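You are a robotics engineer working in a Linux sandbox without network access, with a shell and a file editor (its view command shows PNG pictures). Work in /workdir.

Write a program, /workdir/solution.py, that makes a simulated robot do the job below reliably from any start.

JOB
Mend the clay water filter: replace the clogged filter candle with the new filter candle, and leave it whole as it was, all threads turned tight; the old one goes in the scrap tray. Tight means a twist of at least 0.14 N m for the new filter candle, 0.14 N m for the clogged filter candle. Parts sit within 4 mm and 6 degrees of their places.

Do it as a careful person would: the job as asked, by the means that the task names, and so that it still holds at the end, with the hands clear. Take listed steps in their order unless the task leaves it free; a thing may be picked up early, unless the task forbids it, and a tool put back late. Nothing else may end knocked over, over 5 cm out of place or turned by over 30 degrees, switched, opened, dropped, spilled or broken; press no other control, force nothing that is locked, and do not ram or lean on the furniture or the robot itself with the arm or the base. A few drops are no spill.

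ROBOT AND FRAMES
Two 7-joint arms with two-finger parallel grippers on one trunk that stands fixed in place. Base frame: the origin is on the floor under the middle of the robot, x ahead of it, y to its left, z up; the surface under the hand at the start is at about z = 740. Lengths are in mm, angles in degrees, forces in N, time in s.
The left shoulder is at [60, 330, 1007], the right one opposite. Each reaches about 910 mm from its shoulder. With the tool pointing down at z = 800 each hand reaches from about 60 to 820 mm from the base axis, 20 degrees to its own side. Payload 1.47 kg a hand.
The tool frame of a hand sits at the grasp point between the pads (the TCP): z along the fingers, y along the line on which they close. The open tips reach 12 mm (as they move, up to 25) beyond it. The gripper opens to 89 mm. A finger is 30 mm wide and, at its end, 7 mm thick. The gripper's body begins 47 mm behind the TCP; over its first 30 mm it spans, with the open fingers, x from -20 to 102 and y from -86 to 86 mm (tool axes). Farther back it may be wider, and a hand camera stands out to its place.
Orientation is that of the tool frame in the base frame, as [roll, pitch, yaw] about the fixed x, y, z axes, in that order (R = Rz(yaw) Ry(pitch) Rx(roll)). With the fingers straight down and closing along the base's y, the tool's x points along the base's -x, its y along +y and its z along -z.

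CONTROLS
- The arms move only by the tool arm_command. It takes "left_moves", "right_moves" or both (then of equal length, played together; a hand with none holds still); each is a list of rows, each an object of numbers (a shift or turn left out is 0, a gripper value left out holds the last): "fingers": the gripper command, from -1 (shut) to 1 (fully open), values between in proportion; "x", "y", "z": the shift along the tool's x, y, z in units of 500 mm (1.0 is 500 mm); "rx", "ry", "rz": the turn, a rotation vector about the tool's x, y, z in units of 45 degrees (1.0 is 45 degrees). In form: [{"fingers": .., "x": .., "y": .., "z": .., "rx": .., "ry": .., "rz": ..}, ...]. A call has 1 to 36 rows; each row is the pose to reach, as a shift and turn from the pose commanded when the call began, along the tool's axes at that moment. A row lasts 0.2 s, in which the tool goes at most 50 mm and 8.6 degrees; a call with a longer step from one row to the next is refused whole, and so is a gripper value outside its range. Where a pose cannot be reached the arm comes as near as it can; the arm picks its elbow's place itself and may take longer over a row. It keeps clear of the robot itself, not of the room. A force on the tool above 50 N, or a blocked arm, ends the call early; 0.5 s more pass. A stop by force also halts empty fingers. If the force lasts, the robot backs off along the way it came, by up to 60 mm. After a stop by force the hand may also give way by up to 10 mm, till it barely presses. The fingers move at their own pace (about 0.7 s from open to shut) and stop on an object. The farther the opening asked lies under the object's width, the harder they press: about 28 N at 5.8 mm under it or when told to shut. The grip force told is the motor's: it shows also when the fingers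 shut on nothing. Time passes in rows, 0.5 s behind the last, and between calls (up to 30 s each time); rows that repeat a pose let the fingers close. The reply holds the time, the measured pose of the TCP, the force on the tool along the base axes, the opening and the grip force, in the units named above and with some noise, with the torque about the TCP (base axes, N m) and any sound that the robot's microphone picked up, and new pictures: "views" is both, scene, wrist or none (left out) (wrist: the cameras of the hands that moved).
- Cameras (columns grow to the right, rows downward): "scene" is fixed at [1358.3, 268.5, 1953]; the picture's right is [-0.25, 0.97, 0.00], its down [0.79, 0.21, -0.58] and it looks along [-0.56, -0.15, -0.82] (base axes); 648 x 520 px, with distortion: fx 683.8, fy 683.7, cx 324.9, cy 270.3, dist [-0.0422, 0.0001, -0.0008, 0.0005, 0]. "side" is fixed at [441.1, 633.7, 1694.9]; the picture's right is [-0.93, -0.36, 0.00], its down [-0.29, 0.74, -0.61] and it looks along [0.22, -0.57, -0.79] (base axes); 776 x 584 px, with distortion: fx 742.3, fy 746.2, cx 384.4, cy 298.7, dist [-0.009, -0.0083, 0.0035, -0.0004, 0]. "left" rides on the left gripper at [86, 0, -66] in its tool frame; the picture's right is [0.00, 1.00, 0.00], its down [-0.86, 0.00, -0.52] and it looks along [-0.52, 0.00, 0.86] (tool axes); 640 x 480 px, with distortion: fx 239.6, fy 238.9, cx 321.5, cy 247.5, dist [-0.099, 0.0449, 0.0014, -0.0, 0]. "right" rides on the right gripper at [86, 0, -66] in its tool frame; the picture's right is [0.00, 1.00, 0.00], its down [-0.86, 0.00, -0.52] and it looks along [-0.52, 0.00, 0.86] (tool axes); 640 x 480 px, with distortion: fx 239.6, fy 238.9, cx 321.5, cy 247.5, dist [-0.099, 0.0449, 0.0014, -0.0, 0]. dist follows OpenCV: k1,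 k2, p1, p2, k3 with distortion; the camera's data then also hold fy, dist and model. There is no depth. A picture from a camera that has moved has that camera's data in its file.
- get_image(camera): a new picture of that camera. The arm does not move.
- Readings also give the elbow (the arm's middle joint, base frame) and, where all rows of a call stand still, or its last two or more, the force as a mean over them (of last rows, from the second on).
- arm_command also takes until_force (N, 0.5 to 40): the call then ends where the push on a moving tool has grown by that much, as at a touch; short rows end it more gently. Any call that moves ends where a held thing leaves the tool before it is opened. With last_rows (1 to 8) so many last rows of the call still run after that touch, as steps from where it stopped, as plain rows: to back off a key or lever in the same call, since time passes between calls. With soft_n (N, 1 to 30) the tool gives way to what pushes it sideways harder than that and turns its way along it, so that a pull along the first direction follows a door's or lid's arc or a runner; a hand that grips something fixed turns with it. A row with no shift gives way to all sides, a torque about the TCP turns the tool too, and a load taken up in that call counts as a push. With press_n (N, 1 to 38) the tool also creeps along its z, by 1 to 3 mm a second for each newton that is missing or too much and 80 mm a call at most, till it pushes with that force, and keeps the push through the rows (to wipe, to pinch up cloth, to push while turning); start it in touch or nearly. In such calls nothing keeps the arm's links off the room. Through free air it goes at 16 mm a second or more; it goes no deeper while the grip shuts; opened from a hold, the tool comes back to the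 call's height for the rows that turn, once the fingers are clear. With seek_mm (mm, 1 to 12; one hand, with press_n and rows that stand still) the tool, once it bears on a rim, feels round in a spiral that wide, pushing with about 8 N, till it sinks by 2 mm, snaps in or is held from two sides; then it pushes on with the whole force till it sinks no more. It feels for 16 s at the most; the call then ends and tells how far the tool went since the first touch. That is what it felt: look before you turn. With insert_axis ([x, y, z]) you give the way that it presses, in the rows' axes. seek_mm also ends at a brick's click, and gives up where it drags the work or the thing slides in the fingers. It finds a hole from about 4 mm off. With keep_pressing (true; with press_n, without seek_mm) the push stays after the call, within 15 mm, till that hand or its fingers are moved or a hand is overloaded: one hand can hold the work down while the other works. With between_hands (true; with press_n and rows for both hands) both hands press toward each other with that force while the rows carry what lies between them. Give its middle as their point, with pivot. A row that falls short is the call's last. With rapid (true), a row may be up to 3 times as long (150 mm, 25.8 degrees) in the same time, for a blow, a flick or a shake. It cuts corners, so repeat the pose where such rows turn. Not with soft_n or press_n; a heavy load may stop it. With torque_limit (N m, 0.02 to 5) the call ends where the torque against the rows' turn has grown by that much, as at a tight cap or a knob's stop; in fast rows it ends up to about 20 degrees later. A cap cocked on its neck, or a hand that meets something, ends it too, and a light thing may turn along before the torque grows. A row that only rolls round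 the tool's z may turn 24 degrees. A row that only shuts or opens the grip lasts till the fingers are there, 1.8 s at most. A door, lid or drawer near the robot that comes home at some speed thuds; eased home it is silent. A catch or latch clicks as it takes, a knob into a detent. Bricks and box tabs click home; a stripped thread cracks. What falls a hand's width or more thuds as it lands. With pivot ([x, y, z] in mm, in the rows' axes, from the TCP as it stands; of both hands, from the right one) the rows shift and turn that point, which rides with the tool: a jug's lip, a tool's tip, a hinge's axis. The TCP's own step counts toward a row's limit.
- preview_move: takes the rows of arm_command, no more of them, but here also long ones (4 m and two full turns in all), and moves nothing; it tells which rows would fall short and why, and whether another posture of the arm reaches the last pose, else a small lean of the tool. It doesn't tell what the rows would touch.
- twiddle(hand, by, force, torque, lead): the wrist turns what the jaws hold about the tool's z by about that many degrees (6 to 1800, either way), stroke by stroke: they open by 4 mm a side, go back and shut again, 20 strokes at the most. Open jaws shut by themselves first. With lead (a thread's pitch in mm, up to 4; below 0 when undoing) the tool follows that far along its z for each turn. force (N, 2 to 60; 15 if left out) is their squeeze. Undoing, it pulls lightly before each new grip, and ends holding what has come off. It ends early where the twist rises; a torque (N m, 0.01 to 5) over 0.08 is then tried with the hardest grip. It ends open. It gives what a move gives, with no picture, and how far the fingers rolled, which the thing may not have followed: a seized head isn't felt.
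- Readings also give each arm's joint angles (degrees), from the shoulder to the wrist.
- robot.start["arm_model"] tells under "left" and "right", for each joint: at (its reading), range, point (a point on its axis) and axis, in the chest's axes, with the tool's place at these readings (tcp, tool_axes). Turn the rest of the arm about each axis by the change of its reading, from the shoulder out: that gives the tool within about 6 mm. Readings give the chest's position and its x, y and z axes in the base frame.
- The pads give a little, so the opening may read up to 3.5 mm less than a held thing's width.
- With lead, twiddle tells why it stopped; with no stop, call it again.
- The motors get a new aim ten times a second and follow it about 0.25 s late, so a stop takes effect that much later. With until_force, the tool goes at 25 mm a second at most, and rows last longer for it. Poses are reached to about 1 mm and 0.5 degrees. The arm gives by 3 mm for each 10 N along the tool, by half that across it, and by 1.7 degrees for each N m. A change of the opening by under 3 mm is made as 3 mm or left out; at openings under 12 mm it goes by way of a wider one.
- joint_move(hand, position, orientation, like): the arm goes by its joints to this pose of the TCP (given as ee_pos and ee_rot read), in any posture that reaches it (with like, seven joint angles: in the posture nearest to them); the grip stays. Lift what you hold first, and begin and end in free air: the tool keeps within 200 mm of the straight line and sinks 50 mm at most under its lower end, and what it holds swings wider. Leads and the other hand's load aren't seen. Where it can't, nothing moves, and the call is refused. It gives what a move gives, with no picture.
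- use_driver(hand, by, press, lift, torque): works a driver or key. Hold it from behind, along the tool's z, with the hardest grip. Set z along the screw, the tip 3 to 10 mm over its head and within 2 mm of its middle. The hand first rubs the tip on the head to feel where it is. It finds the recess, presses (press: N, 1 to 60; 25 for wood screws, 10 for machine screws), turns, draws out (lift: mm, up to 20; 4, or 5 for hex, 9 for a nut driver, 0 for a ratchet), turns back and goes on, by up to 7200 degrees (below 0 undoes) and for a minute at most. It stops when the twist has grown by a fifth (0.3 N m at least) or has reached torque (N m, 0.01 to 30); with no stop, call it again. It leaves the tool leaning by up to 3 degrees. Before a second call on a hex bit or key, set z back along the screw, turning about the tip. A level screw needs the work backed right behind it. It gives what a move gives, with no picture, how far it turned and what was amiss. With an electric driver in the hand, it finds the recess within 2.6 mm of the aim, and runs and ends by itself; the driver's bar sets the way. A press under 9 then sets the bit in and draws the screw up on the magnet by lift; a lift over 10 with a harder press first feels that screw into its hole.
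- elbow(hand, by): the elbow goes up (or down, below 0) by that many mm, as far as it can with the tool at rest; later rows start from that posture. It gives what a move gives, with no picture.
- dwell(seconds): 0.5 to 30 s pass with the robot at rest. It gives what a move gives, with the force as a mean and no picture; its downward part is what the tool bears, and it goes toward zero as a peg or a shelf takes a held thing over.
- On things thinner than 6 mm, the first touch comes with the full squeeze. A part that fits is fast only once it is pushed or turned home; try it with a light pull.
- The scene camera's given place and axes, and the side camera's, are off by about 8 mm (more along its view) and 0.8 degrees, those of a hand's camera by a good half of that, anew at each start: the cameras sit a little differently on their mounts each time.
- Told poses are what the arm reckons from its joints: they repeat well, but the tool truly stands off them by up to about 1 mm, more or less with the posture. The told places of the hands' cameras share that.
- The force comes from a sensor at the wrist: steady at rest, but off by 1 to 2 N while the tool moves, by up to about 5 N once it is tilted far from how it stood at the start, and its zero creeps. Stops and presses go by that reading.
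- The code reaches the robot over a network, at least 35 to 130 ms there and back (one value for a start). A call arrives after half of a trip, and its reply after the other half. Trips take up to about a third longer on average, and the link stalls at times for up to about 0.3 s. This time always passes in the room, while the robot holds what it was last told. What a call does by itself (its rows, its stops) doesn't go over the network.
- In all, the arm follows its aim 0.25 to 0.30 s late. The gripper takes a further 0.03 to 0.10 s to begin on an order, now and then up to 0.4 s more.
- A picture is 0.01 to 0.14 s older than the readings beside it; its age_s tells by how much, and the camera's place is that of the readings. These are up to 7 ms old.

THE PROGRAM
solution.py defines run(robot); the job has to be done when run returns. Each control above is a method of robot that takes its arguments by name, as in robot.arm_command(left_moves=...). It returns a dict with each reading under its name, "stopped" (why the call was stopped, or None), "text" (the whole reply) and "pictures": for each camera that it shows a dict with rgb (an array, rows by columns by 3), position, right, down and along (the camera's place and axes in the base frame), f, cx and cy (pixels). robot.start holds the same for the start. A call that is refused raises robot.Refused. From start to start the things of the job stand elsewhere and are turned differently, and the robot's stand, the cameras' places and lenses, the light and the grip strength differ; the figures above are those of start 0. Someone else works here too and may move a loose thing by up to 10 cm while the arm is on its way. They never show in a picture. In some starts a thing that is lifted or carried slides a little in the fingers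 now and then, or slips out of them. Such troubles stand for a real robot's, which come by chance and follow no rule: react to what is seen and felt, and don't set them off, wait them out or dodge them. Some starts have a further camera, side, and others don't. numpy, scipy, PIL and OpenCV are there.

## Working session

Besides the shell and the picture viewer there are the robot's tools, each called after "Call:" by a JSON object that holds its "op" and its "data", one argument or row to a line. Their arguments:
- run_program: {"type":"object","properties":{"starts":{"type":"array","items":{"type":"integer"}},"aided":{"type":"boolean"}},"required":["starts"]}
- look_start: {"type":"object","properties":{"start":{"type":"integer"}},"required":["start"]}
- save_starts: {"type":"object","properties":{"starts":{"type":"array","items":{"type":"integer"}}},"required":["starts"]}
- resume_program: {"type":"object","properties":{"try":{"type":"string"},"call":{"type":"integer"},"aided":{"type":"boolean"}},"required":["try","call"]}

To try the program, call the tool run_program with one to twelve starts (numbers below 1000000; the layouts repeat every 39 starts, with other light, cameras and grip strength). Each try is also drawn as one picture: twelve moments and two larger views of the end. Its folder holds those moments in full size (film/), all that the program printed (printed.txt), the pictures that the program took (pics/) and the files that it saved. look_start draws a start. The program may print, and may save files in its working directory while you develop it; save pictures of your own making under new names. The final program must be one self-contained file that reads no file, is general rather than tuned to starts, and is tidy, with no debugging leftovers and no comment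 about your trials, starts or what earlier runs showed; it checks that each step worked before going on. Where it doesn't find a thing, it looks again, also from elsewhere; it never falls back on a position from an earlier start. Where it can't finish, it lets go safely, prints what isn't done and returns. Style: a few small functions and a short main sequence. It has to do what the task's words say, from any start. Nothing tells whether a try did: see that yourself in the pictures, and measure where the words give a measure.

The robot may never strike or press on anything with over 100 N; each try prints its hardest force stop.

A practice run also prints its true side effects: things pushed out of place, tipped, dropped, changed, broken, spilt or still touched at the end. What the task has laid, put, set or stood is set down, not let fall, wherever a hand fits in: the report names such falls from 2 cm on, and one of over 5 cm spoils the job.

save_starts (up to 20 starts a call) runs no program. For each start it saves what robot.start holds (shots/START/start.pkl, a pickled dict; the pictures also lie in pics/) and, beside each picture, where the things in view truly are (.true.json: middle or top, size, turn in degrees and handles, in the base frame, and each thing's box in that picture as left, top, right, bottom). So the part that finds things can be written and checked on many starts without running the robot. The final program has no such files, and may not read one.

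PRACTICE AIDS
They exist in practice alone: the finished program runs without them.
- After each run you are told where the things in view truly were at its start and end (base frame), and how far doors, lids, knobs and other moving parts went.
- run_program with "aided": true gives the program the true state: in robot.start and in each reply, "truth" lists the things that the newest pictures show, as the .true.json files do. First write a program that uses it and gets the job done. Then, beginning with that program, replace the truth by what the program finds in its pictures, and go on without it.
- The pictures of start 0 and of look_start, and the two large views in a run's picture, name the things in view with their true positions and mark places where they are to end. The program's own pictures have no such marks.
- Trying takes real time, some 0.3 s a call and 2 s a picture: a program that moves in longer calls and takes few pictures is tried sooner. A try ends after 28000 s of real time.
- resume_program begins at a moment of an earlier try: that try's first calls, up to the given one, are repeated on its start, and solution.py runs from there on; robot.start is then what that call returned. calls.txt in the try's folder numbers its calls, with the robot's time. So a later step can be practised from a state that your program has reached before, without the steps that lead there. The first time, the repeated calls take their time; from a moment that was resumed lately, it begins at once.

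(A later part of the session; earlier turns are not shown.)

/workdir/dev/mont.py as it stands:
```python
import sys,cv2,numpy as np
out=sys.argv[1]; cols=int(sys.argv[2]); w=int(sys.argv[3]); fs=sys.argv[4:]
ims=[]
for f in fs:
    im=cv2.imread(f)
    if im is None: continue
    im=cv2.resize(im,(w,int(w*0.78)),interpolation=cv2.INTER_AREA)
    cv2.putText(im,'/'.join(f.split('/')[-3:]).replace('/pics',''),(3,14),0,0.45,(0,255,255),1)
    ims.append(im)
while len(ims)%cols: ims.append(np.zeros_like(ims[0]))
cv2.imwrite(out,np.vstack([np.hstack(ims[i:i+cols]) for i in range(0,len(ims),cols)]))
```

View /workdir/dev/m1.png

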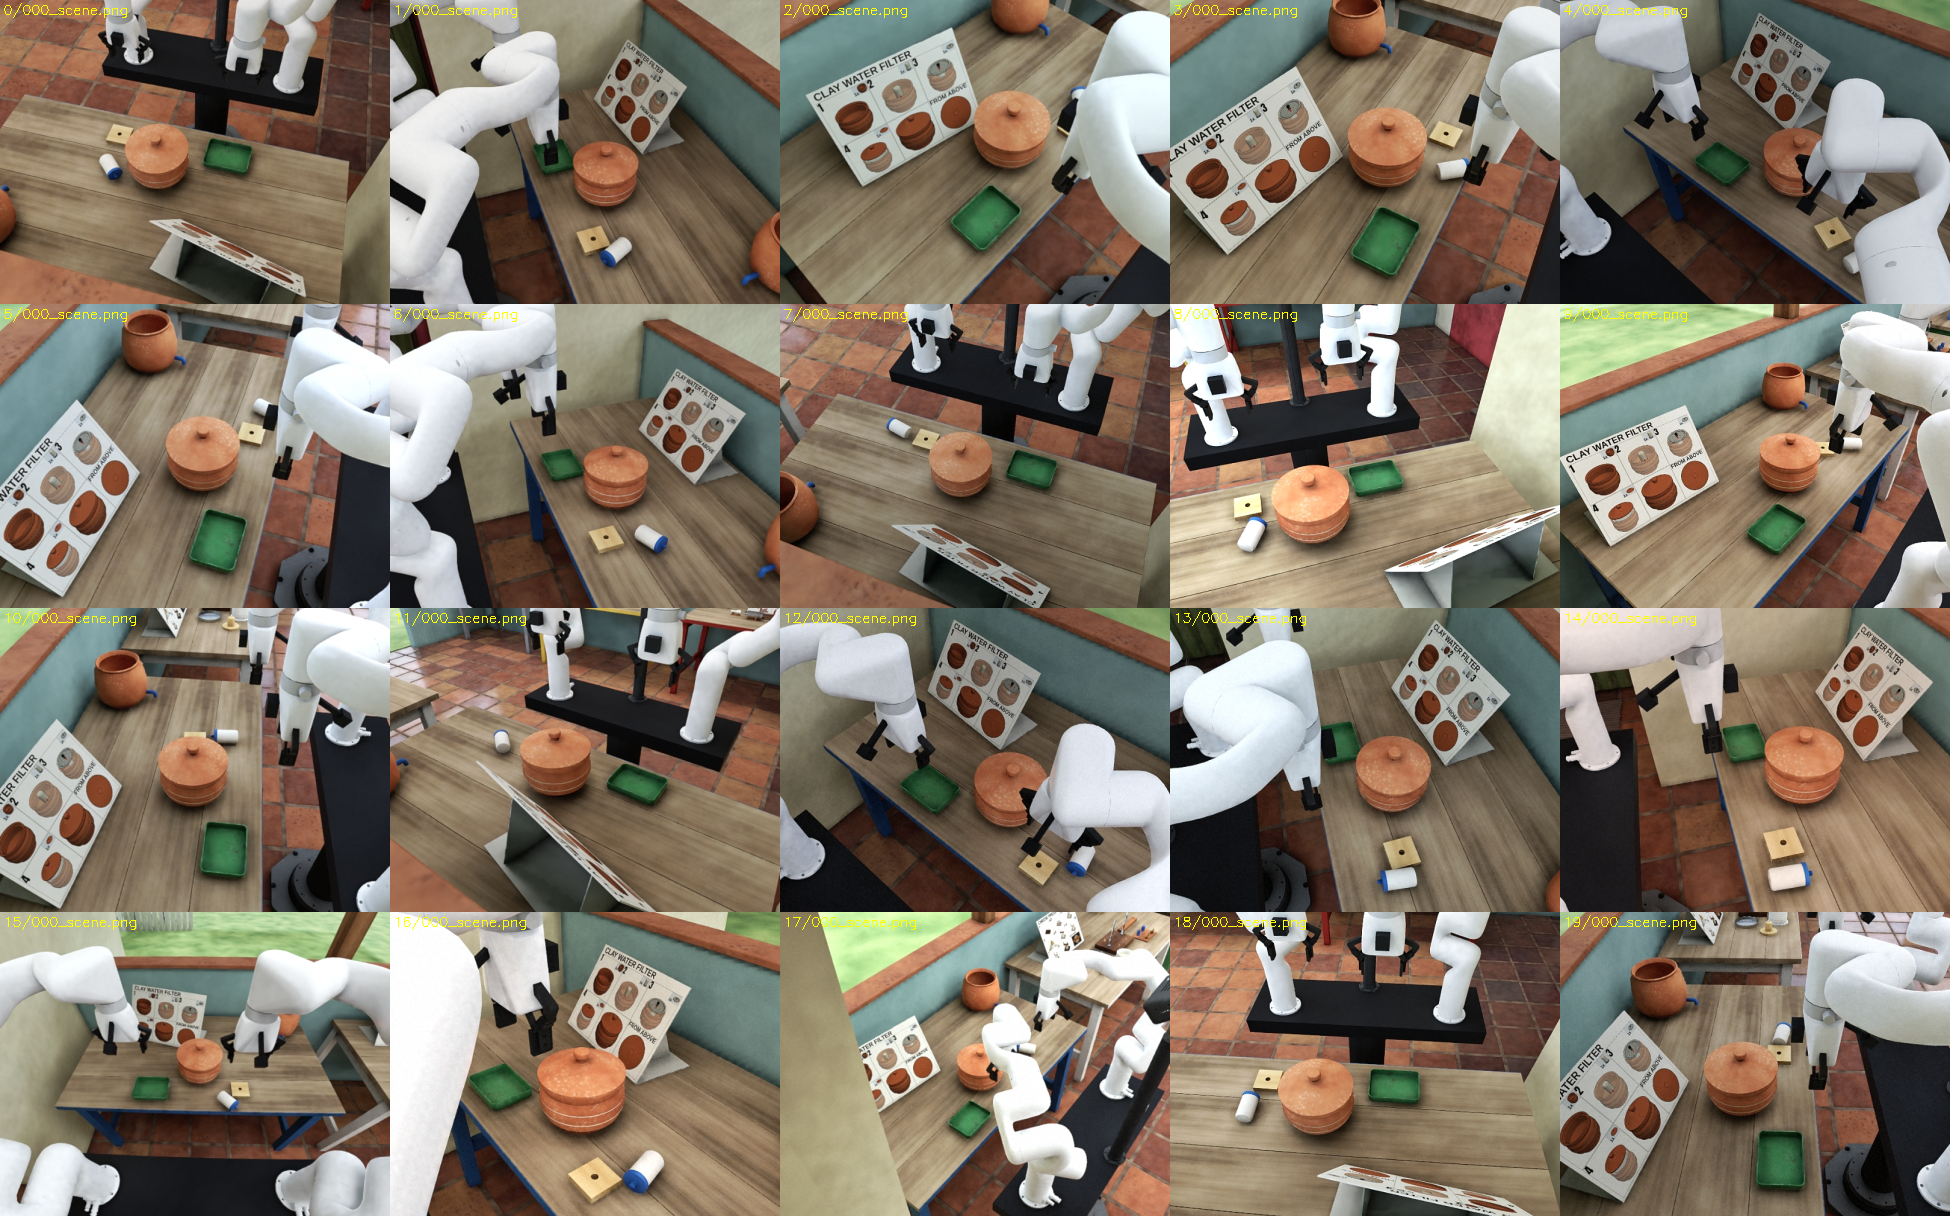

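```bash
cd /workdir; cat > dev/list.py <<'E'
import json,glob,pickle
for s in range(40):
    th={}
    for f in glob.glob(f'shots/{s}/pics/*.true.json'):
        for t in json.load(open(f))['things']: th[t['name']]=t
    g=lambda n:(th[n].get('centre',th[n].get('top'))[:2]+[th[n]['yaw']]) if n in th else None
    print(s,'lid',g('clay lid'),'cand',g('new filter candle'),'blk',g('candle block'),'tray',g('scrap'),[n for n in th if n not in('clay lid','new filter candle','candle block','scrap','scrap tray','upper filter jar')])
E
python3 dev/list.py
python3 -c "
import cv2,numpy as np
a=cv2.imread('shots/3/pics/000_scene.png')[100:400,0:300]
b=cv2.imread('shots/2/pics/000_scene.png')[30:330,30:330]
c=cv2.imread('shots/13/pics/000_scene.png')[400:520,290:410]
d=cv2.imread('shots/16/pics/000_scene.png')[380:500,290:410+40][:,40:]
r=lambda x:cv2.resize(x,(900,900),interpolation=cv2.INTER_CUBIC)
cv2.imwrite('dev/z.png',np.vstack([np.hstack([r(a),r(b)]),np.hstack([r(c),r(d)])]))
"
```

```text
0 lid [630.0, -50.0, -90.0] cand [676.0, -210.0, -133.0] blk [520.0, -240.0, -90.0] tray [515.0, 170.0, -90.0] []
1 lid [580.0, 0.0, -90.0] cand [510.0, -263.0, 27.0] blk [470.0, -190.0, -90.0] tray [465.0, 220.0, -90.0] []
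2 lid [630.0, -50.0, -90.0] cand [571.0, -335.0, 55.0] blk [520.0, -240.0, -90.0] tray [515.0, 170.0, -90.0] []
3 lid [630.0, -50.0, -90.0] cand [447.0, -116.0, 40.0] blk [520.0, -240.0, -90.0] tray [515.0, 170.0, -90.0] []
4 lid [630.0, 0.0, -90.0] cand [508.0, -319.0, -111.0] blk [530.0, -212.0, -116.0] tray [515.0, 220.0, -90.0] []
5 lid [580.0, 0.0, -90.0] cand [440.0, -304.0, -107.0] blk [470.0, -190.0, -90.0] tray [465.0, 220.0, -90.0] []
6 lid [630.0, 0.0, -90.0] cand [639.0, -251.0, 115.0] blk [520.0, -190.0, -90.0] tray [515.0, 220.0, -90.0] []
7 lid [580.0, 50.0, -90.0] cand [461.0, -258.0, 79.0] blk [470.0, -140.0, -90.0] tray [465.0, 270.0, -90.0] []
8 lid [580.0, -50.0, -90.0] cand [588.0, -227.0, -30.0] blk [470.0, -240.0, -90.0] tray [465.0, 170.0, -90.0] []
9 lid [580.0, 50.0, -90.0] cand [501.0, -271.0, -53.0] blk None tray [465.0, 270.0, -90.0] []
10 lid [580.0, 0.0, -90.0] cand [499.0, -241.0, -93.0] blk [605.0, -222.0, -84.0] tray [465.0, 220.0, -90.0] []
11 lid [580.0, 50.0, -90.0] cand [529.0, -241.0, -49.0] blk [437.0, -129.0, -116.0] tray [465.0, 270.0, -90.0] []
12 lid [580.0, 0.0, -90.0] cand [553.0, -271.0, 6.0] blk [470.0, -190.0, -90.0] tray [465.0, 220.0, -90.0] []
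13 lid [580.0, 0.0, -90.0] cand [511.0, -282.0, -86.0] blk [548.0, -212.0, -88.0] tray [465.0, 220.0, -90.0] []
14 lid [630.0, 50.0, -90.0] cand [507.0, -239.0, 176.0] blk [520.0, -140.0, -90.0] tray [515.0, 270.0, -90.0] []
15 lid [580.0, 0.0, -90.0] cand [397.0, -129.0, 45.0] blk [470.0, -190.0, -90.0] tray [465.0, 220.0, -90.0] []
16 lid [580.0, 0.0, -90.0] cand [554.0, -247.0, 17.0] blk [470.0, -190.0, -90.0] tray [465.0, 220.0, -90.0] []
17 lid [580.0, 0.0, -90.0] cand [522.0, -291.0, -158.0] blk [470.0, -190.0, -90.0] tray [465.0, 220.0, -90.0] []
18 lid [580.0, -100.0, -90.0] cand [587.0, -319.0, 91.0] blk [470.0, -290.0, -90.0] tray [465.0, 120.0, -90.0] []
19 lid [580.0, 50.0, -90.0] cand [460.0, -232.0, -3.0] blk [470.0, -139.0, -91.0] tray [465.0, 270.0, -90.0] []
20 lid [680.0, -50.0, -90.0] cand [678.0, -228.0, 172.0] blk None tray [565.0, 170.0, -90.0] []
21 lid [630.0, -100.0, -90.0] cand [633.0, -269.0, 172.0] blk [520.0, -290.0, -90.0] tray [515.0, 120.0, -90.0] []
22 lid [680.0, -50.0, -90.0] cand [719.0, -279.0, -79.0] blk [602.0, -216.0, -80.0] tray [565.0, 170.0, -90.0] []
23 lid [580.0, 0.0, -90.0] cand [598.0, -214.0, 164.0] blk [470.0, -190.0, -90.0] tray [465.0, 220.0, -90.0] []
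24 lid [580.0, 0.0, -90.0] cand [569.0, -164.0, -177.0] blk [470.0, -190.0, -90.0] tray [465.0, 220.0, -90.0] []
25 lid [630.0, -50.0, -90.0] cand [633.0, -239.0, 67.0] blk [520.0, -240.0, -90.0] tray [515.0, 170.0, -90.0] []
26 lid [580.0, 0.0, -90.0] cand [463.0, -264.0, -82.0] blk [567.0, -196.0, -82.0] tray [465.0, 220.0, -90.0] []
27 lid [630.0, -50.0, -90.0] cand [667.0, -247.0, -10.0] blk [520.0, -240.0, -90.0] tray [515.0, 170.0, -90.0] []
28 lid [630.0, 100.0, -90.0] cand [549.0, -155.0, 4.0] blk [520.0, -90.0, -90.0] tray [515.0, 320.0, -90.0] []
29 lid [580.0, 50.0, -90.0] cand [423.0, -32.0, -116.0] blk [470.0, -140.0, -90.0] tray [465.0, 270.0, -90.0] []
30 lid [580.0, 0.0, -90.0] cand [404.0, -243.0, -33.0] blk [470.0, -190.0, -90.0] tray [465.0, 220.0, -90.0] []
31 lid [580.0, 0.0, -90.0] cand [587.0, -220.0, -128.0] blk [470.0, -190.0, -90.0] tray [465.0, 220.0, -90.0] []
32 lid [630.0, 50.0, -90.0] cand [670.0, -139.0, 43.0] blk [520.0, -140.0, -90.0] tray [515.0, 270.0, -90.0] []
33 lid [680.0, -50.0, -90.0] cand [712.0, -253.0, -155.0] blk [570.0, -240.0, -90.0] tray [565.0, 170.0, -90.0] []
34 lid [630.0, -50.0, -90.0] cand [458.0, -249.0, -92.0] blk [563.0, -276.0, -99.0] tray [515.0, 170.0, -90.0] []
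35 lid [680.0, -100.0, -90.0] cand [729.0, -347.0, 50.0] blk None tray [565.0, 120.0, -90.0] []
36 lid [680.0, -100.0, -90.0] cand [513.0, -154.0, 176.0] blk None tray [565.0, 120.0, -90.0] []
37 lid [580.0, 50.0, -90.0] cand [503.0, -136.0, 10.0] blk [551.0, -138.0, -108.0] tray [465.0, 270.0, -90.0] []
38 lid [630.0, 0.0, -90.0] cand [461.0, -117.0, 4.0] blk [520.0, -190.0, -90.0] tray [515.0, 220.0, -90.0] []
39 lid [630.0, -50.0, -90.0] cand [676.0, -210.0, -133.0] blk [520.0, -240.0, -90.0] tray [515.0, 170.0, -90.0] []
```

View /workdir/dev/z.png

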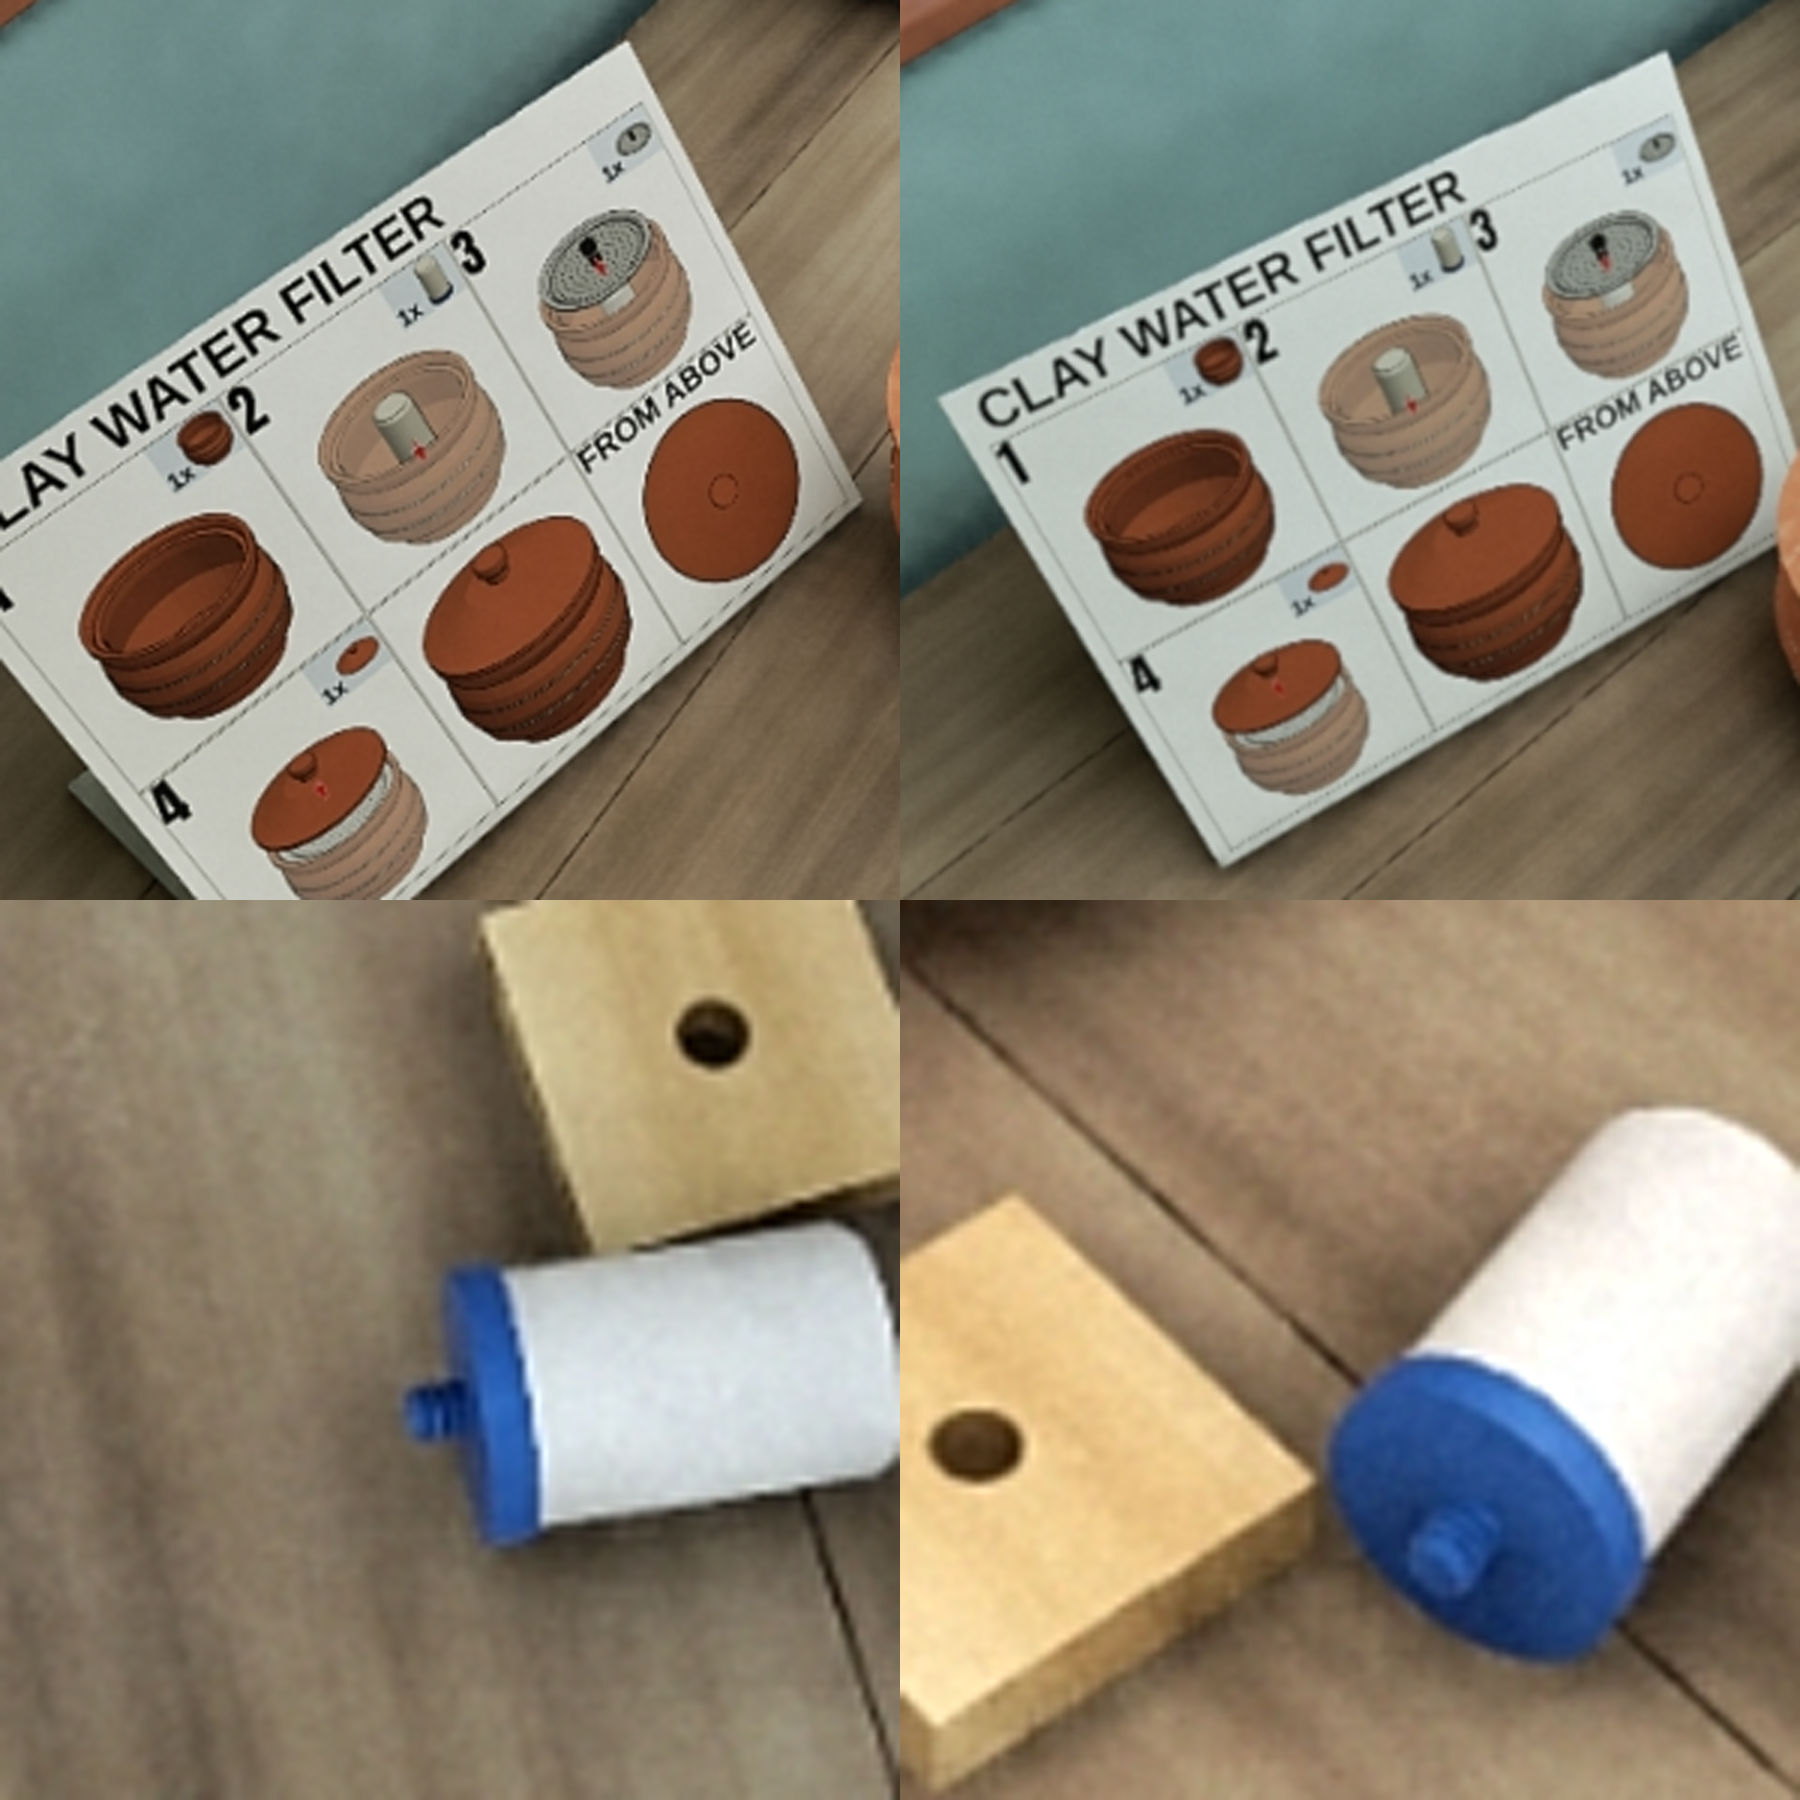

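```bash
cd /workdir; cat > dev/geo.py <<'E'
import numpy as np, cv2, pickle, json, glob
def project(cam,P):
    d=np.asarray(P,float)-cam['position']
    z=d@cam['along']; z=np.where(z>1,z,np.nan)
    x=d@cam['right']/z; y=d@cam['down']/z
    k1,k2,p1,p2,k3=cam.get('dist',[0]*5)
    r2=x*x+y*y; s=1+r2*(k1+r2*(k2+r2*k3))
    u=x*s+2*p1*x*y+p2*(r2+2*x*x); v=y*s+p1*(r2+2*y*y)+2*p2*x*y
    return np.stack([cam['cx']+cam['f']*u,cam['cy']+cam.get('fy',cam['f'])*v],-1)
def ortho(cam,z,x0,x1,y0,y1,step):
    X,Y=np.meshgrid(np.arange(x1,x0,-step),np.arange(y1,y0,-step),indexing='ij')
    uv=np.nan_to_num(project(cam,np.stack([X,Y,np.full(X.shape,z)],-1)),nan=-1).astype(np.float32)
    return cv2.remap(cam['rgb'],uv[...,0],uv[...,1],cv2.INTER_LINEAR)
def load(png):
    c=json.load(open(png[:-4]+'.json'))
    for k in('position','right','down','along','dist'): c[k]=np.array(c[k],float)
    c['rgb']=cv2.imread(png)[...,::-1].copy()
    return c
def truth(s):
    th={}
    for f in glob.glob(f'/workdir/shots/{s}/pics/*.true.json'):
        for t in json.load(open(f))['things']: th[t['name']]=t
    return th
E
cat > dev/t1.py <<'E'
from geo import *
ims=[]
for s,c in [(0,'left'),(0,'right'),(15,'scene'),(7,'scene')]:
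    cam=load(f'/workdir/shots/{s}/pics/000_{c}.png')
    j=truth(s)['clay lid']['centre']
    im=ortho(cam,740,j[0]-350,j[0]+650,j[1]-900,j[1]+900,2)
    for x in range(-300,650,100):
        cv2.line(im,(0,(650-x)//2),(900,(650-x)//2),(255,255,0),1); cv2.putText(im,str(x),(0,(650-x)//2),0,.4,(0,255,255))
    for y in range(-800,900,100):
        cv2.line(im,((900-y)//2,0),((900-y)//2,500),(255,255,0),1); cv2.putText(im,str(y),((900-y)//2,12),0,.4,(0,255,255))
    ims.append(im)
cv2.imwrite('/workdir/dev/z.png',np.vstack([np.hstack(ims[:2]),np.hstack(ims[2:])])[...,::-1])
E
cd dev; python3 t1.py
```

```text
(no output)
```

View /workdir/dev/z.png

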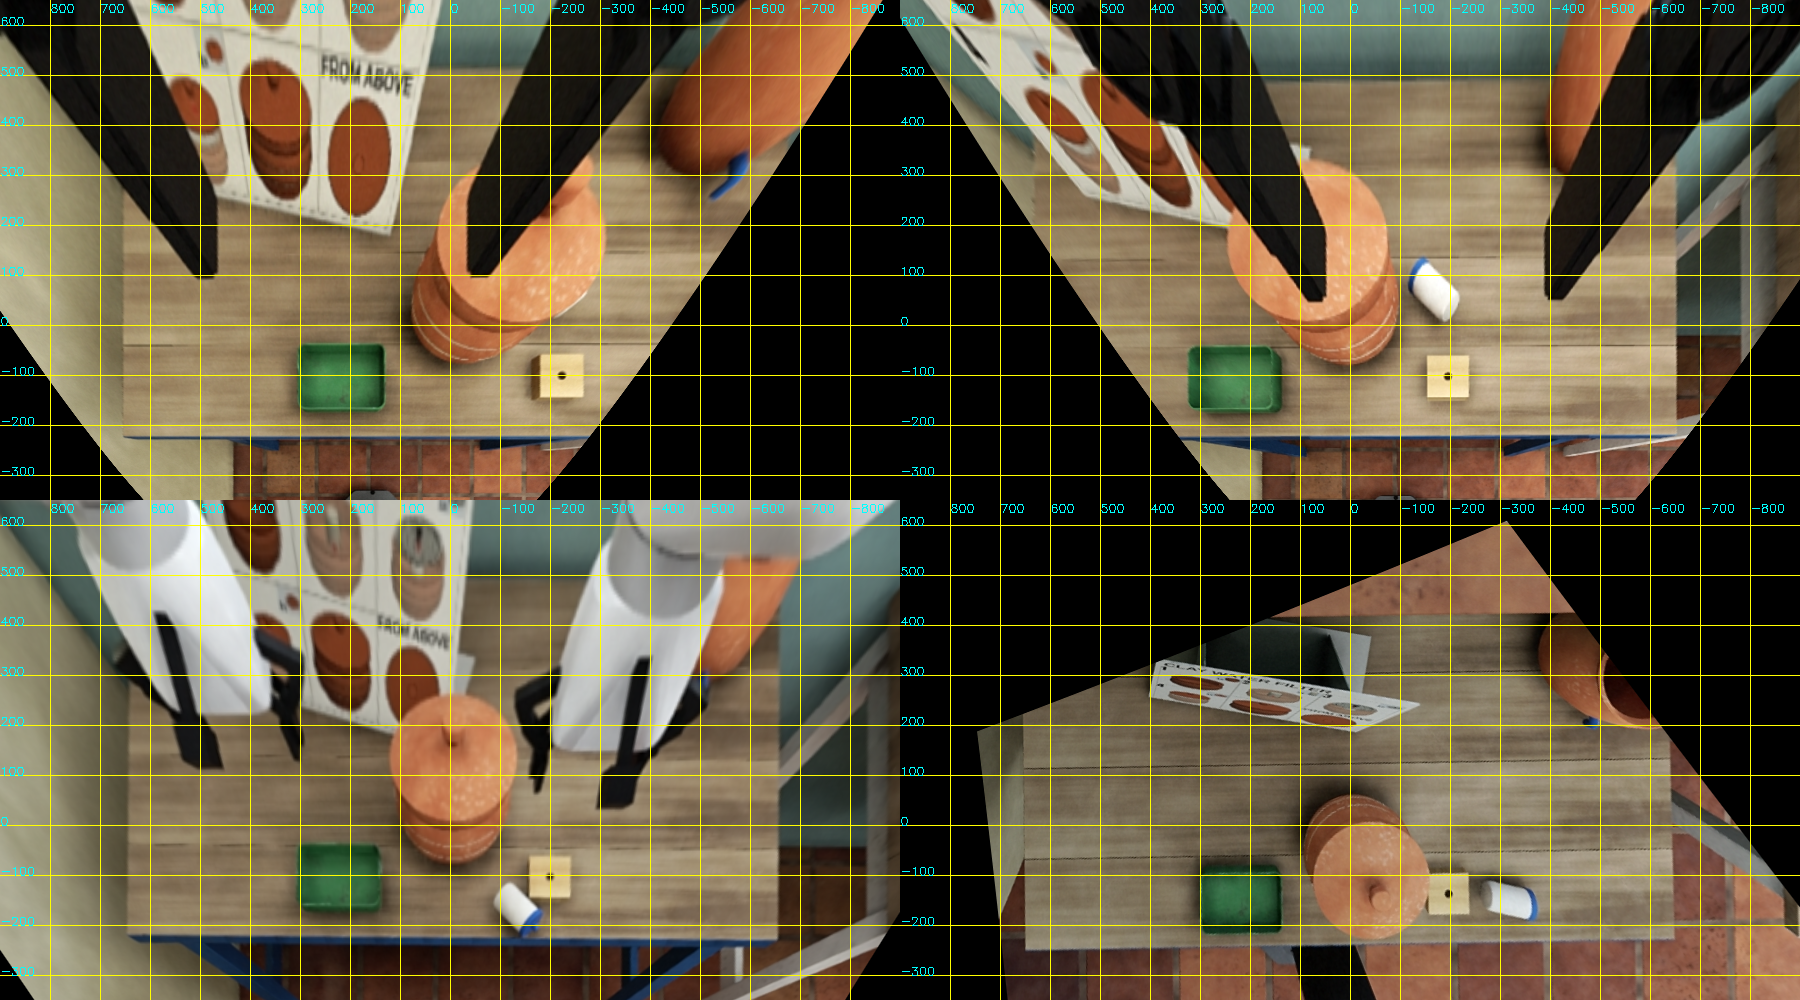

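```bash
cd /workdir; cat > dev/base.py <<'E'
import numpy as np, cv2, json
from scipy.spatial.transform import Rotation as Rot

def down(yaw, tilt=0.0):
    """Tool pointing down with its x at the given yaw; tilt about tool y."""
    return Rot.from_euler('xyz',[180,0,yaw],degrees=True).as_matrix() @ Rot.from_euler('y',tilt,degrees=True).as_matrix()

class Hand:
    def __init__(s, robot, side, st):
        s.robot, s.side, s.st = robot, side, st
    @property
    def r(s): return s.st['r']
    @property
    def p(s): return np.array(s.r[s.side+'_ee_pos'],float)
    @property
    def R(s): return Rot.from_euler('xyz',s.r[s.side+'_ee_rot'],degrees=True).as_matrix()
    @property
    def gap(s): return s.r[s.side+'_finger_gap']
    @property
    def f(s): return np.array(s.r[s.side+'_wrist_force'])
    def log(s,tag=''):
        r=s.r;k=s.side
        print(f"[{r['time_s']:.1f}] {k[0]} {tag} p{r[k+'_ee_pos']} r{r[k+'_ee_rot']} F{r[k+'_wrist_force']} M{r[k+'_moment']} gap{r[k+'_finger_gap']} gf{r[k+'_gripper_force']} q{[round(x) for x in r[k+'_joint angles']]} el{[round(x) for x in r[k+'_elbow']]} stop={r['stopped']}")
    def call(s,name,tag='',**kw):
        s.st['r']=getattr(s.robot,name)(**kw); s.log(name+' '+tag)
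        extra=[l for l in s.r['text'].split('\n') if not l.startswith(('left_','right_','time_s','chest'))]
        if extra: print('    ',extra)
        return s.r
    def send(s,rows,tag='',**kw):
        return s.call('arm_command',tag,**{s.side+'_moves':rows},**kw)
    def move(s,p=None,R=None,step=40,turn=8,fingers=None,hold=0,tag='',**kw):
        p=s.p if p is None else np.array(p,float); R=s.R if R is None else R
        while True:
            d=s.R.T@(p-s.p); w=Rot.from_matrix(s.R.T@R).as_rotvec(degrees=True)
            n=max(1,int(np.ceil(max(np.linalg.norm(d)/step,np.linalg.norm(w)/turn))))
            m=min(n,36-hold)
            rows=[dict(zip(('x','y','z','rx','ry','rz'),map(float,np.r_[d/500,w/45]*(i+1)/n))) for i in range(m)]
            rows+= [dict(rows[-1]) for _ in range(hold)]
            if fingers is not None: rows[0]['fingers']=fingers
            r=s.send(rows,tag,**kw)
            if m==n or r['stopped']: return r
    def grip(s,mm):
        return s.send([{'fingers':float(np.clip(mm/44.5-1,-1,1))}]*1,'grip %.1f'%mm)
    def look(s,cam=None):
        r=s.robot.get_image(camera=cam or s.side)
        if 'truth' in r: s.st['truth']=r['truth']
        return r['pictures'][cam or s.side]

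def T(tr,name):
    if isinstance(tr,dict): tr=tr['things']
    for t in tr:
        if t['name']==name: return t
def setup(robot):
    st={'r':robot.start}
    return Hand(robot,'left',st),Hand(robot,'right',st),st
E
cat > dev/e1.py <<'E'
def run(robot):
    L,Rr,st=setup(robot)
    print(robot.start['truth'])
    j=np.array(T(robot.start['truth'],'clay lid')['centre'])
    Rr.move([380,-350,1060])
    L.move([j[0],j[1],1060],down(180)); L.look()
    L.move([j[0],j[1],980],down(180)); L.look()
    L.move([j[0],j[1],940],down(180)); L.look()
    L.grip(0); L.look()
    L.call('dwell',seconds=1)
    L.move([j[0],j[1],1000],step=15,hold=3); L.look(); L.look('scene'); L.look('side'); print(st['truth'])
    L.call('dwell',seconds=1)
    L.move([j[0]-100,j[1]+450,1000],step=30,hold=3); Rr.look()
    L.move([j[0]-100,j[1]+450,840],step=30,hold=3)
    L.move([j[0]-100,j[1]+450,790],until_force=3)
    L.call('dwell',seconds=1)
    L.grip(89)
    L.move(L.p+[0,0,200]); L.look(); print(st['truth'])
    L.move([j[0],j[1],1060],down(180)); L.look()
    L.move([j[0],j[1],960],down(180)); L.look();L.look('scene'); L.look('side'); print(st['truth'])
E
cat dev/base.py dev/e1.py > solution.py
```

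```text
(no output)
```

Call:
{"op": "run_program", "data": {
  "starts": [0],
  "aided": true
}}

```text
start 0: the program ran to its end; ended at 33 s after 29 calls; force stops 0; side effects: none; picture: runs/003_start0/film.png
truly, at the start (base frame, mm): clay lid middle [630.0, -50.0, 903.0], turned -90.0 degrees; new filter candle middle [676.0, -210.0, 766.0], turned -133.0 degrees; scrap top [515.0, 170.0, 744.0], turned -90.0 degrees; scrap tray middle [515.0, 170.0, 754.0], turned -90.0 degrees; candle block middle [520.0, -240.0, 749.0], turned -90.0 degrees; upper filter jar middle [630.0, -50.0, 808.0], turned -90.0 degrees
truly, at the end (base frame, mm): filter sieve middle [630.0, -50.0, 878.0], turned -90.0 degrees; clay lid middle [527.0, 399.0, 775.0], turned -92.0 degrees; new filter candle middle [676.0, -210.0, 766.0], turned -133.0 degrees; scrap top [515.0, 170.0, 744.0], turned -90.0 degrees; upper filter jar middle [630.0, -50.0, 808.0], turned -90.0 degrees; candle block middle [520.0, -240.0, 749.0], turned -90.0 degrees; scrap tray middle [515.0, 170.0, 754.0], turned -90.0 degrees
 477, 1261] stop=None
     ["left joints allow a turn about the tool's z of: [30.0, -360.0]"]
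[{'name': 'filter sieve', 'centre': [630.0, -50.0, 878.0], 'size': [180.0, 180.0, 35.0], 'yaw': -90.0, 'tilt': 0, 'foot_top_z': [861.0, 896.0]}, {'name': 'clay lid', 'centre': [527.0, 399.0, 775.0], 'size': [206.0, 206.0, 70.0], 'yaw': -92.0, 'tilt': 0, 'foot_top_z': [740.0, 810.0]}, {'name': 'new filter candle', 'centre': [676.0, -210.0, 766.0], 'size': [54.0, 54.0, 98.0], 'yaw': -133.0, 'tilt': 91, 'foot_top_z': [738.0, 794.0]}, {'name': 'scrap', 'top': [515.0, 170.0, 744.0], 'size': [154.0, 114.0], 'yaw': -90.0}, {'name': 'scrap tray', 'centre': [515.0, 170.0, 754.0], 'size': [160.0, 120.0, 28.0], 'yaw': -90.0, 'tilt': 0, 'foot_top_z': [740.0, 768.0]}, {'name': 'candle block', 'centre': [520.0, -240.0, 749.0], 'size': [80.0, 80.0, 18.0], 'yaw': -90.0, 'tilt': 0, 'foot_top_z': [740.0, 758.0]}]
[30.5] l arm_command  p[620.3, -4.4, 1055.2] r[-179.8, -0.2, -179.9] F[-0.2, 0.4, 0.4] M[-0.06, -0.02, 0.0] gap88.7 gf0.0 q[20, 56, 53, 24, -43, 108, -140] el[291, 203, 1145] stop=None
     ['left hand out of reach, approached as far as the arm can: row 11 (row 11: the arm is stretched; short by 8.0 mm and 0.0 degrees)', "left joints allow a turn about the tool's z of: [30.0, -320.0]"]
[32.6] l arm_command  p[630.3, -49.1, 960.5] r[179.8, 0.0, -179.9] F[-0.3, 0.2, 0.2] M[-0.03, -0.03, 0.0] gap88.7 gf0.0 q[18, 59, 50, 38, -42, 94, -134] el[305, 211, 1128] stop=None
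     ["left joints allow a turn about the tool's z of: [40.0, -320.0]"]
[{'name': 'filter sieve', 'centre': [630.0, -50.0, 878.0], 'size': [180.0, 180.0, 35.0], 'yaw': -90.0, 'tilt': 0, 'foot_top_z': [861.0, 896.0]}, {'name': 'clay lid', 'centre': [527.0, 399.0, 775.0], 'size': [206.0, 206.0, 70.0], 'yaw': -92.0, 'tilt': 0, 'foot_top_z': [740.0, 810.0]}, {'name': 'new filter candle', 'centre': [676.0, -210.0, 766.0], 'size': [54.0, 54.0, 98.0], 'yaw': -133.0, 'tilt': 91, 'foot_top_z': [738.0, 794.0]}, {'name': 'scrap', 'top': [515.0, 170.0, 744.0], 'size': [154.0, 114.0], 'yaw': -90.0}, {'name': 'upper filter jar', 'centre': [630.0, -50.0, 808.0], 'size': [208.0, 208.0, 136.0], 'yaw': -90.0, 'tilt': 0, 'foot_top_z': [740.0, 876.0]}, {'name': 'candle block', 'centre': [520.0, -240.0, 749.0], 'size': [80.0, 80.0, 18.0], 'yaw': -90.0, 'tilt': 0, 'foot_top_z': [740.0, 758.0]}, {'name': 'scrap tray', 'centre': [515.0, 170.0, 754.0], 'size': [160.0, 120.0, 28.0], 'yaw': -90.0, 'tilt': 0, 'foot_top_z': [740.0, 768.0]}]
```

```bash
cd /workdir; ls runs/003_start0 runs/003_start0/pics | head -60; grep -v "^\[{" runs/003_start0/printed.txt | cut -c1-260
```

```text
runs/003_start0:
calls.txt
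film
film.png
pics
printed.txt
solution.py

runs/003_start0/pics:
000_left.json
000_left.png
000_right.json
000_right.png
000_scene.json
000_scene.png
000_side.json
000_side.png
003_left.json
003_left.png
006_left.json
006_left.png
008_left.json
008_left.png
010_left.json
010_left.png
014_left.json
014_left.png
015_scene.json
015_scene.png
016_side.json
016_side.png
020_right.json
020_right.png
027_left.json
027_left.png
030_left.json
030_left.png
032_left.json
032_left.png
033_scene.json
033_scene.png
034_side.json
034_side.png
[1.4] r arm_command  p[379.7, -350.7, 1059.9] r[179.9, 0.1, -179.9] F[-0.1, -0.1, -0.1] M[0.02, 0.0, 0.0] gap88.7 gf0.1 q[65, -52, -44, 128, -33, 94, -148] el[6, -534, 1217] stop=None
     ["right joints allow a turn about the tool's z of: [360.0, -70.0]"]
[3.9] l arm_command  p[607.4, -23.5, 1060.7] r[-179.9, 0.2, -179.9] F[0.0, 0.1, 0.4] M[-0.02, 0.01, 0.01] gap88.7 gf0.1 q[37, 55, -25, 18, 22, 108, -151] el[287, 186, 1135] stop=None
     ['left hand out of reach, approached as far as the arm can: row 8 (row 8: the arm is stretched; short by 35.0 mm and 0.0 degrees)', "left joints allow a turn about the tool's z of: [20.0, -330.0]"]
[5.4] l arm_command  p[628.6, -49.8, 978.1] r[179.9, -0.3, -180.0] F[0.0, 0.5, -0.6] M[-0.06, 0.01, 0.0] gap88.7 gf0.1 q[40, 56, -20, 32, 17, 94, -151] el[280, 171, 1130] stop=None
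     ["left joints allow a turn about the tool's z of: [20.0, -330.0]"]
[6.4] l arm_command  p[630.2, -50.1, 944.2] r[-179.7, 0.3, 180.0] F[-0.7, 0.2, 1.4] M[-0.01, -0.09, 0.0] gap88.7 gf0.1 q[42, 51, -20, 47, 16, 84, -152] el[264, 168, 1151] stop=None
     ["left joints allow a turn about the tool's z of: [20.0, -340.0]"]
[7.9] l arm_command grip 0.0 p[630.5, -49.4, 943.2] r[-179.9, 0.3, -179.9] F[-1.0, 0.9, 3.0] M[0.09, 0.06, 0.06] gap35.5 gf27.5 q[42, 52, -20, 46, 16, 84, -152] el[264, 168, 1151] stop=None
     ["left joints allow a turn about the tool's z of: [20.0, -340.0]"]
[9.6] l dwell  p[630.6, -49.5, 943.2] r[-179.8, 0.3, -180.0] F[-1.4, 1.0, 4.2] M[0.13, 0.01, 0.13] gap35.5 gf27.7 q[42, 52, -20, 47, 16, 84, -152] el[264, 168, 1151] stop=None
[11.1] l arm_command  p[629.7, -50.3, 988.1] r[-179.8, 0.2, -180.0] F[-0.1, 0.1, -4.5] M[-0.01, -0.01, 0.0] gap35.5 gf27.9 q[37, 60, -17, 23, 15, 98, -149] el[291, 174, 1112] stop=None
     ['left hand out of reach, approached as far as the arm can: row 4 (row 4: the arm is stretched; short by 10.0 mm and 0.0 degrees)', "left joints allow a turn about the tool's z of: [30.0, -330.0]"]
[13.1] l dwell  p[629.6, -50.5, 988.1] r[-179.8, 0.2, -180.0] F[-0.1, 0.1, -4.6] M[-0.03, 0.0, 0.0] gap35.5 gf28.3 q[37, 60, -17, 23, 15, 98, -149] el[290, 174, 1112] stop=None
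[18.1] l arm_command  p[529.8, 400.8, 1001.1] r[180.0, 0.1, -180.0] F[0.0, 0.0, -4.4] M[-0.01, -0.01, 0.0] gap35.9 gf28.5 q[-95, 16, 94, 111, -17, 71, -175] el[105, 412, 1289] stop=None
     ["left joints allow a turn about the tool's z of: [30.0, -360.0]"]
[20.6] l arm_command  p[530.7, 399.9, 839.9] r[180.0, 0.2, -180.0] F[-0.1, 0.0, -4.3] M[0.0, -0.02, 0.0] gap35.9 gf27.7 q[-77, 36, 74, 123, -43, 55, -158] el[150, 496, 1237] stop=None
     ["left joints allow a turn about the tool's z of: [30.0, -360.0]"]
[22.4] l arm_command  p[529.7, 399.7, 817.4] r[180.0, 0.2, -180.0] F[0.1, 0.3, -3.3] M[-0.09, 0.01, -0.02] gap35.9 gf28.4 q[-75, 37, 70, 124, -46, 52, -156] el[158, 500, 1230] stop=stopped in row 2 (left hand): the force on the tool changed by as much as was a
     ["left joints allow a turn about the tool's z of: [30.0, -360.0]", "stopped in row 2 (left hand): the force on the tool changed by as much as was asked; the commanded pose now lies on the row's line, as far along as the tool got"]
[24.0] l dwell  p[529.9, 399.8, 817.4] r[180.0, 0.2, -180.0] F[-0.1, 0.5, -2.8] M[-0.11, 0.05, -0.03] gap35.9 gf28.0 q[-74, 37, 70, 124, -46, 52, -156] el[158, 500, 1230] stop=None
[25.2] l arm_command grip 89.0 p[530.7, 399.2, 818.0] r[179.9, 0.3, -180.0] F[0.1, 0.2, 0.0] M[-0.02, 0.02, 0.0] gap88.7 gf0.0 q[-74, 37, 70, 124, -46, 52, -156] el[159, 500, 1230] stop=None
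     ["left joints allow a turn about the tool's z of: [30.0, -360.0]"]
[27.1] l arm_command  p[530.3, 399.8, 1017.5] r[-180.0, 0.4, 179.9] F[0.0, -0.1, -0.3] M[0.0, 0.01, 0.0] gap88.7 gf0.1 q[-91, 32, 99, 108, -32, 79, -164] el[109, 477, 1261] stop=None
     ["left joints allow a turn about the tool's z of: [30.0, -360.0]"]
[30.5] l arm_command  p[620.3, -4.4, 1055.2] r[-179.8, -0.2, -179.9] F[-0.2, 0.4, 0.4] M[-0.06, -0.02, 0.0] gap88.7 gf0.0 q[20, 56, 53, 24, -43, 108, -140] el[291, 203, 1145] stop=None
     ['left hand out of reach, approached as far as the arm can: row 11 (row 11: the arm is stretched; short by 8.0 mm and 0.0 degrees)', "left joints allow a turn about the tool's z of: [30.0, -320.0]"]
[32.6] l arm_command  p[630.3, -49.1, 960.5] r[179.8, 0.0, -179.9] F[-0.3, 0.2, 0.2] M[-0.03, -0.03, 0.0] gap88.7 gf0.0 q[18, 59, 50, 38, -42, 94, -134] el[305, 211, 1128] stop=None
     ["left joints allow a turn about the tool's z of: [40.0, -320.0]"]
```

View /workdir/runs/003_start0/film.png

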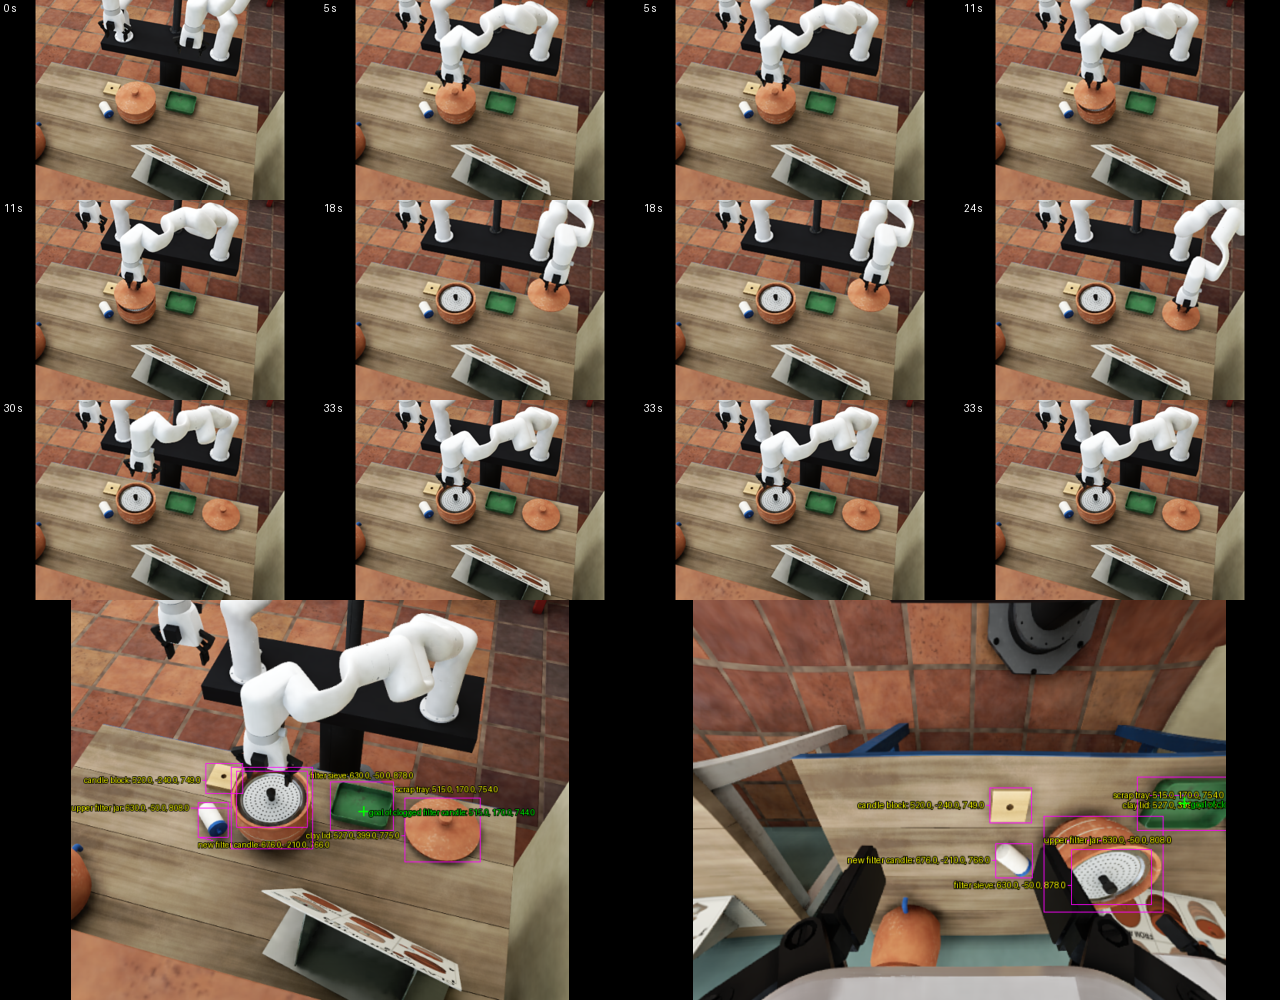

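```bash
cd /workdir; P=runs/003_start0/pics; python3 dev/mont.py dev/z.png 3 640 $P/003_left.png $P/006_left.png $P/008_left.png $P/014_left.png $P/030_left.png $P/032_left.png; cat runs/003_start0/calls.txt | cut -c1-100 | tail -12
```

```text
18 20.6 s arm_command
19 22.4 s arm_command
20 24.0 s dwell
21 25.2 s arm_command
22 27.1 s arm_command
23 27.1 s get_image
24 30.5 s arm_command
25 30.6 s get_image
26 32.6 s arm_command
27 32.7 s get_image
28 32.8 s get_image
29 32.9 s get_image
```

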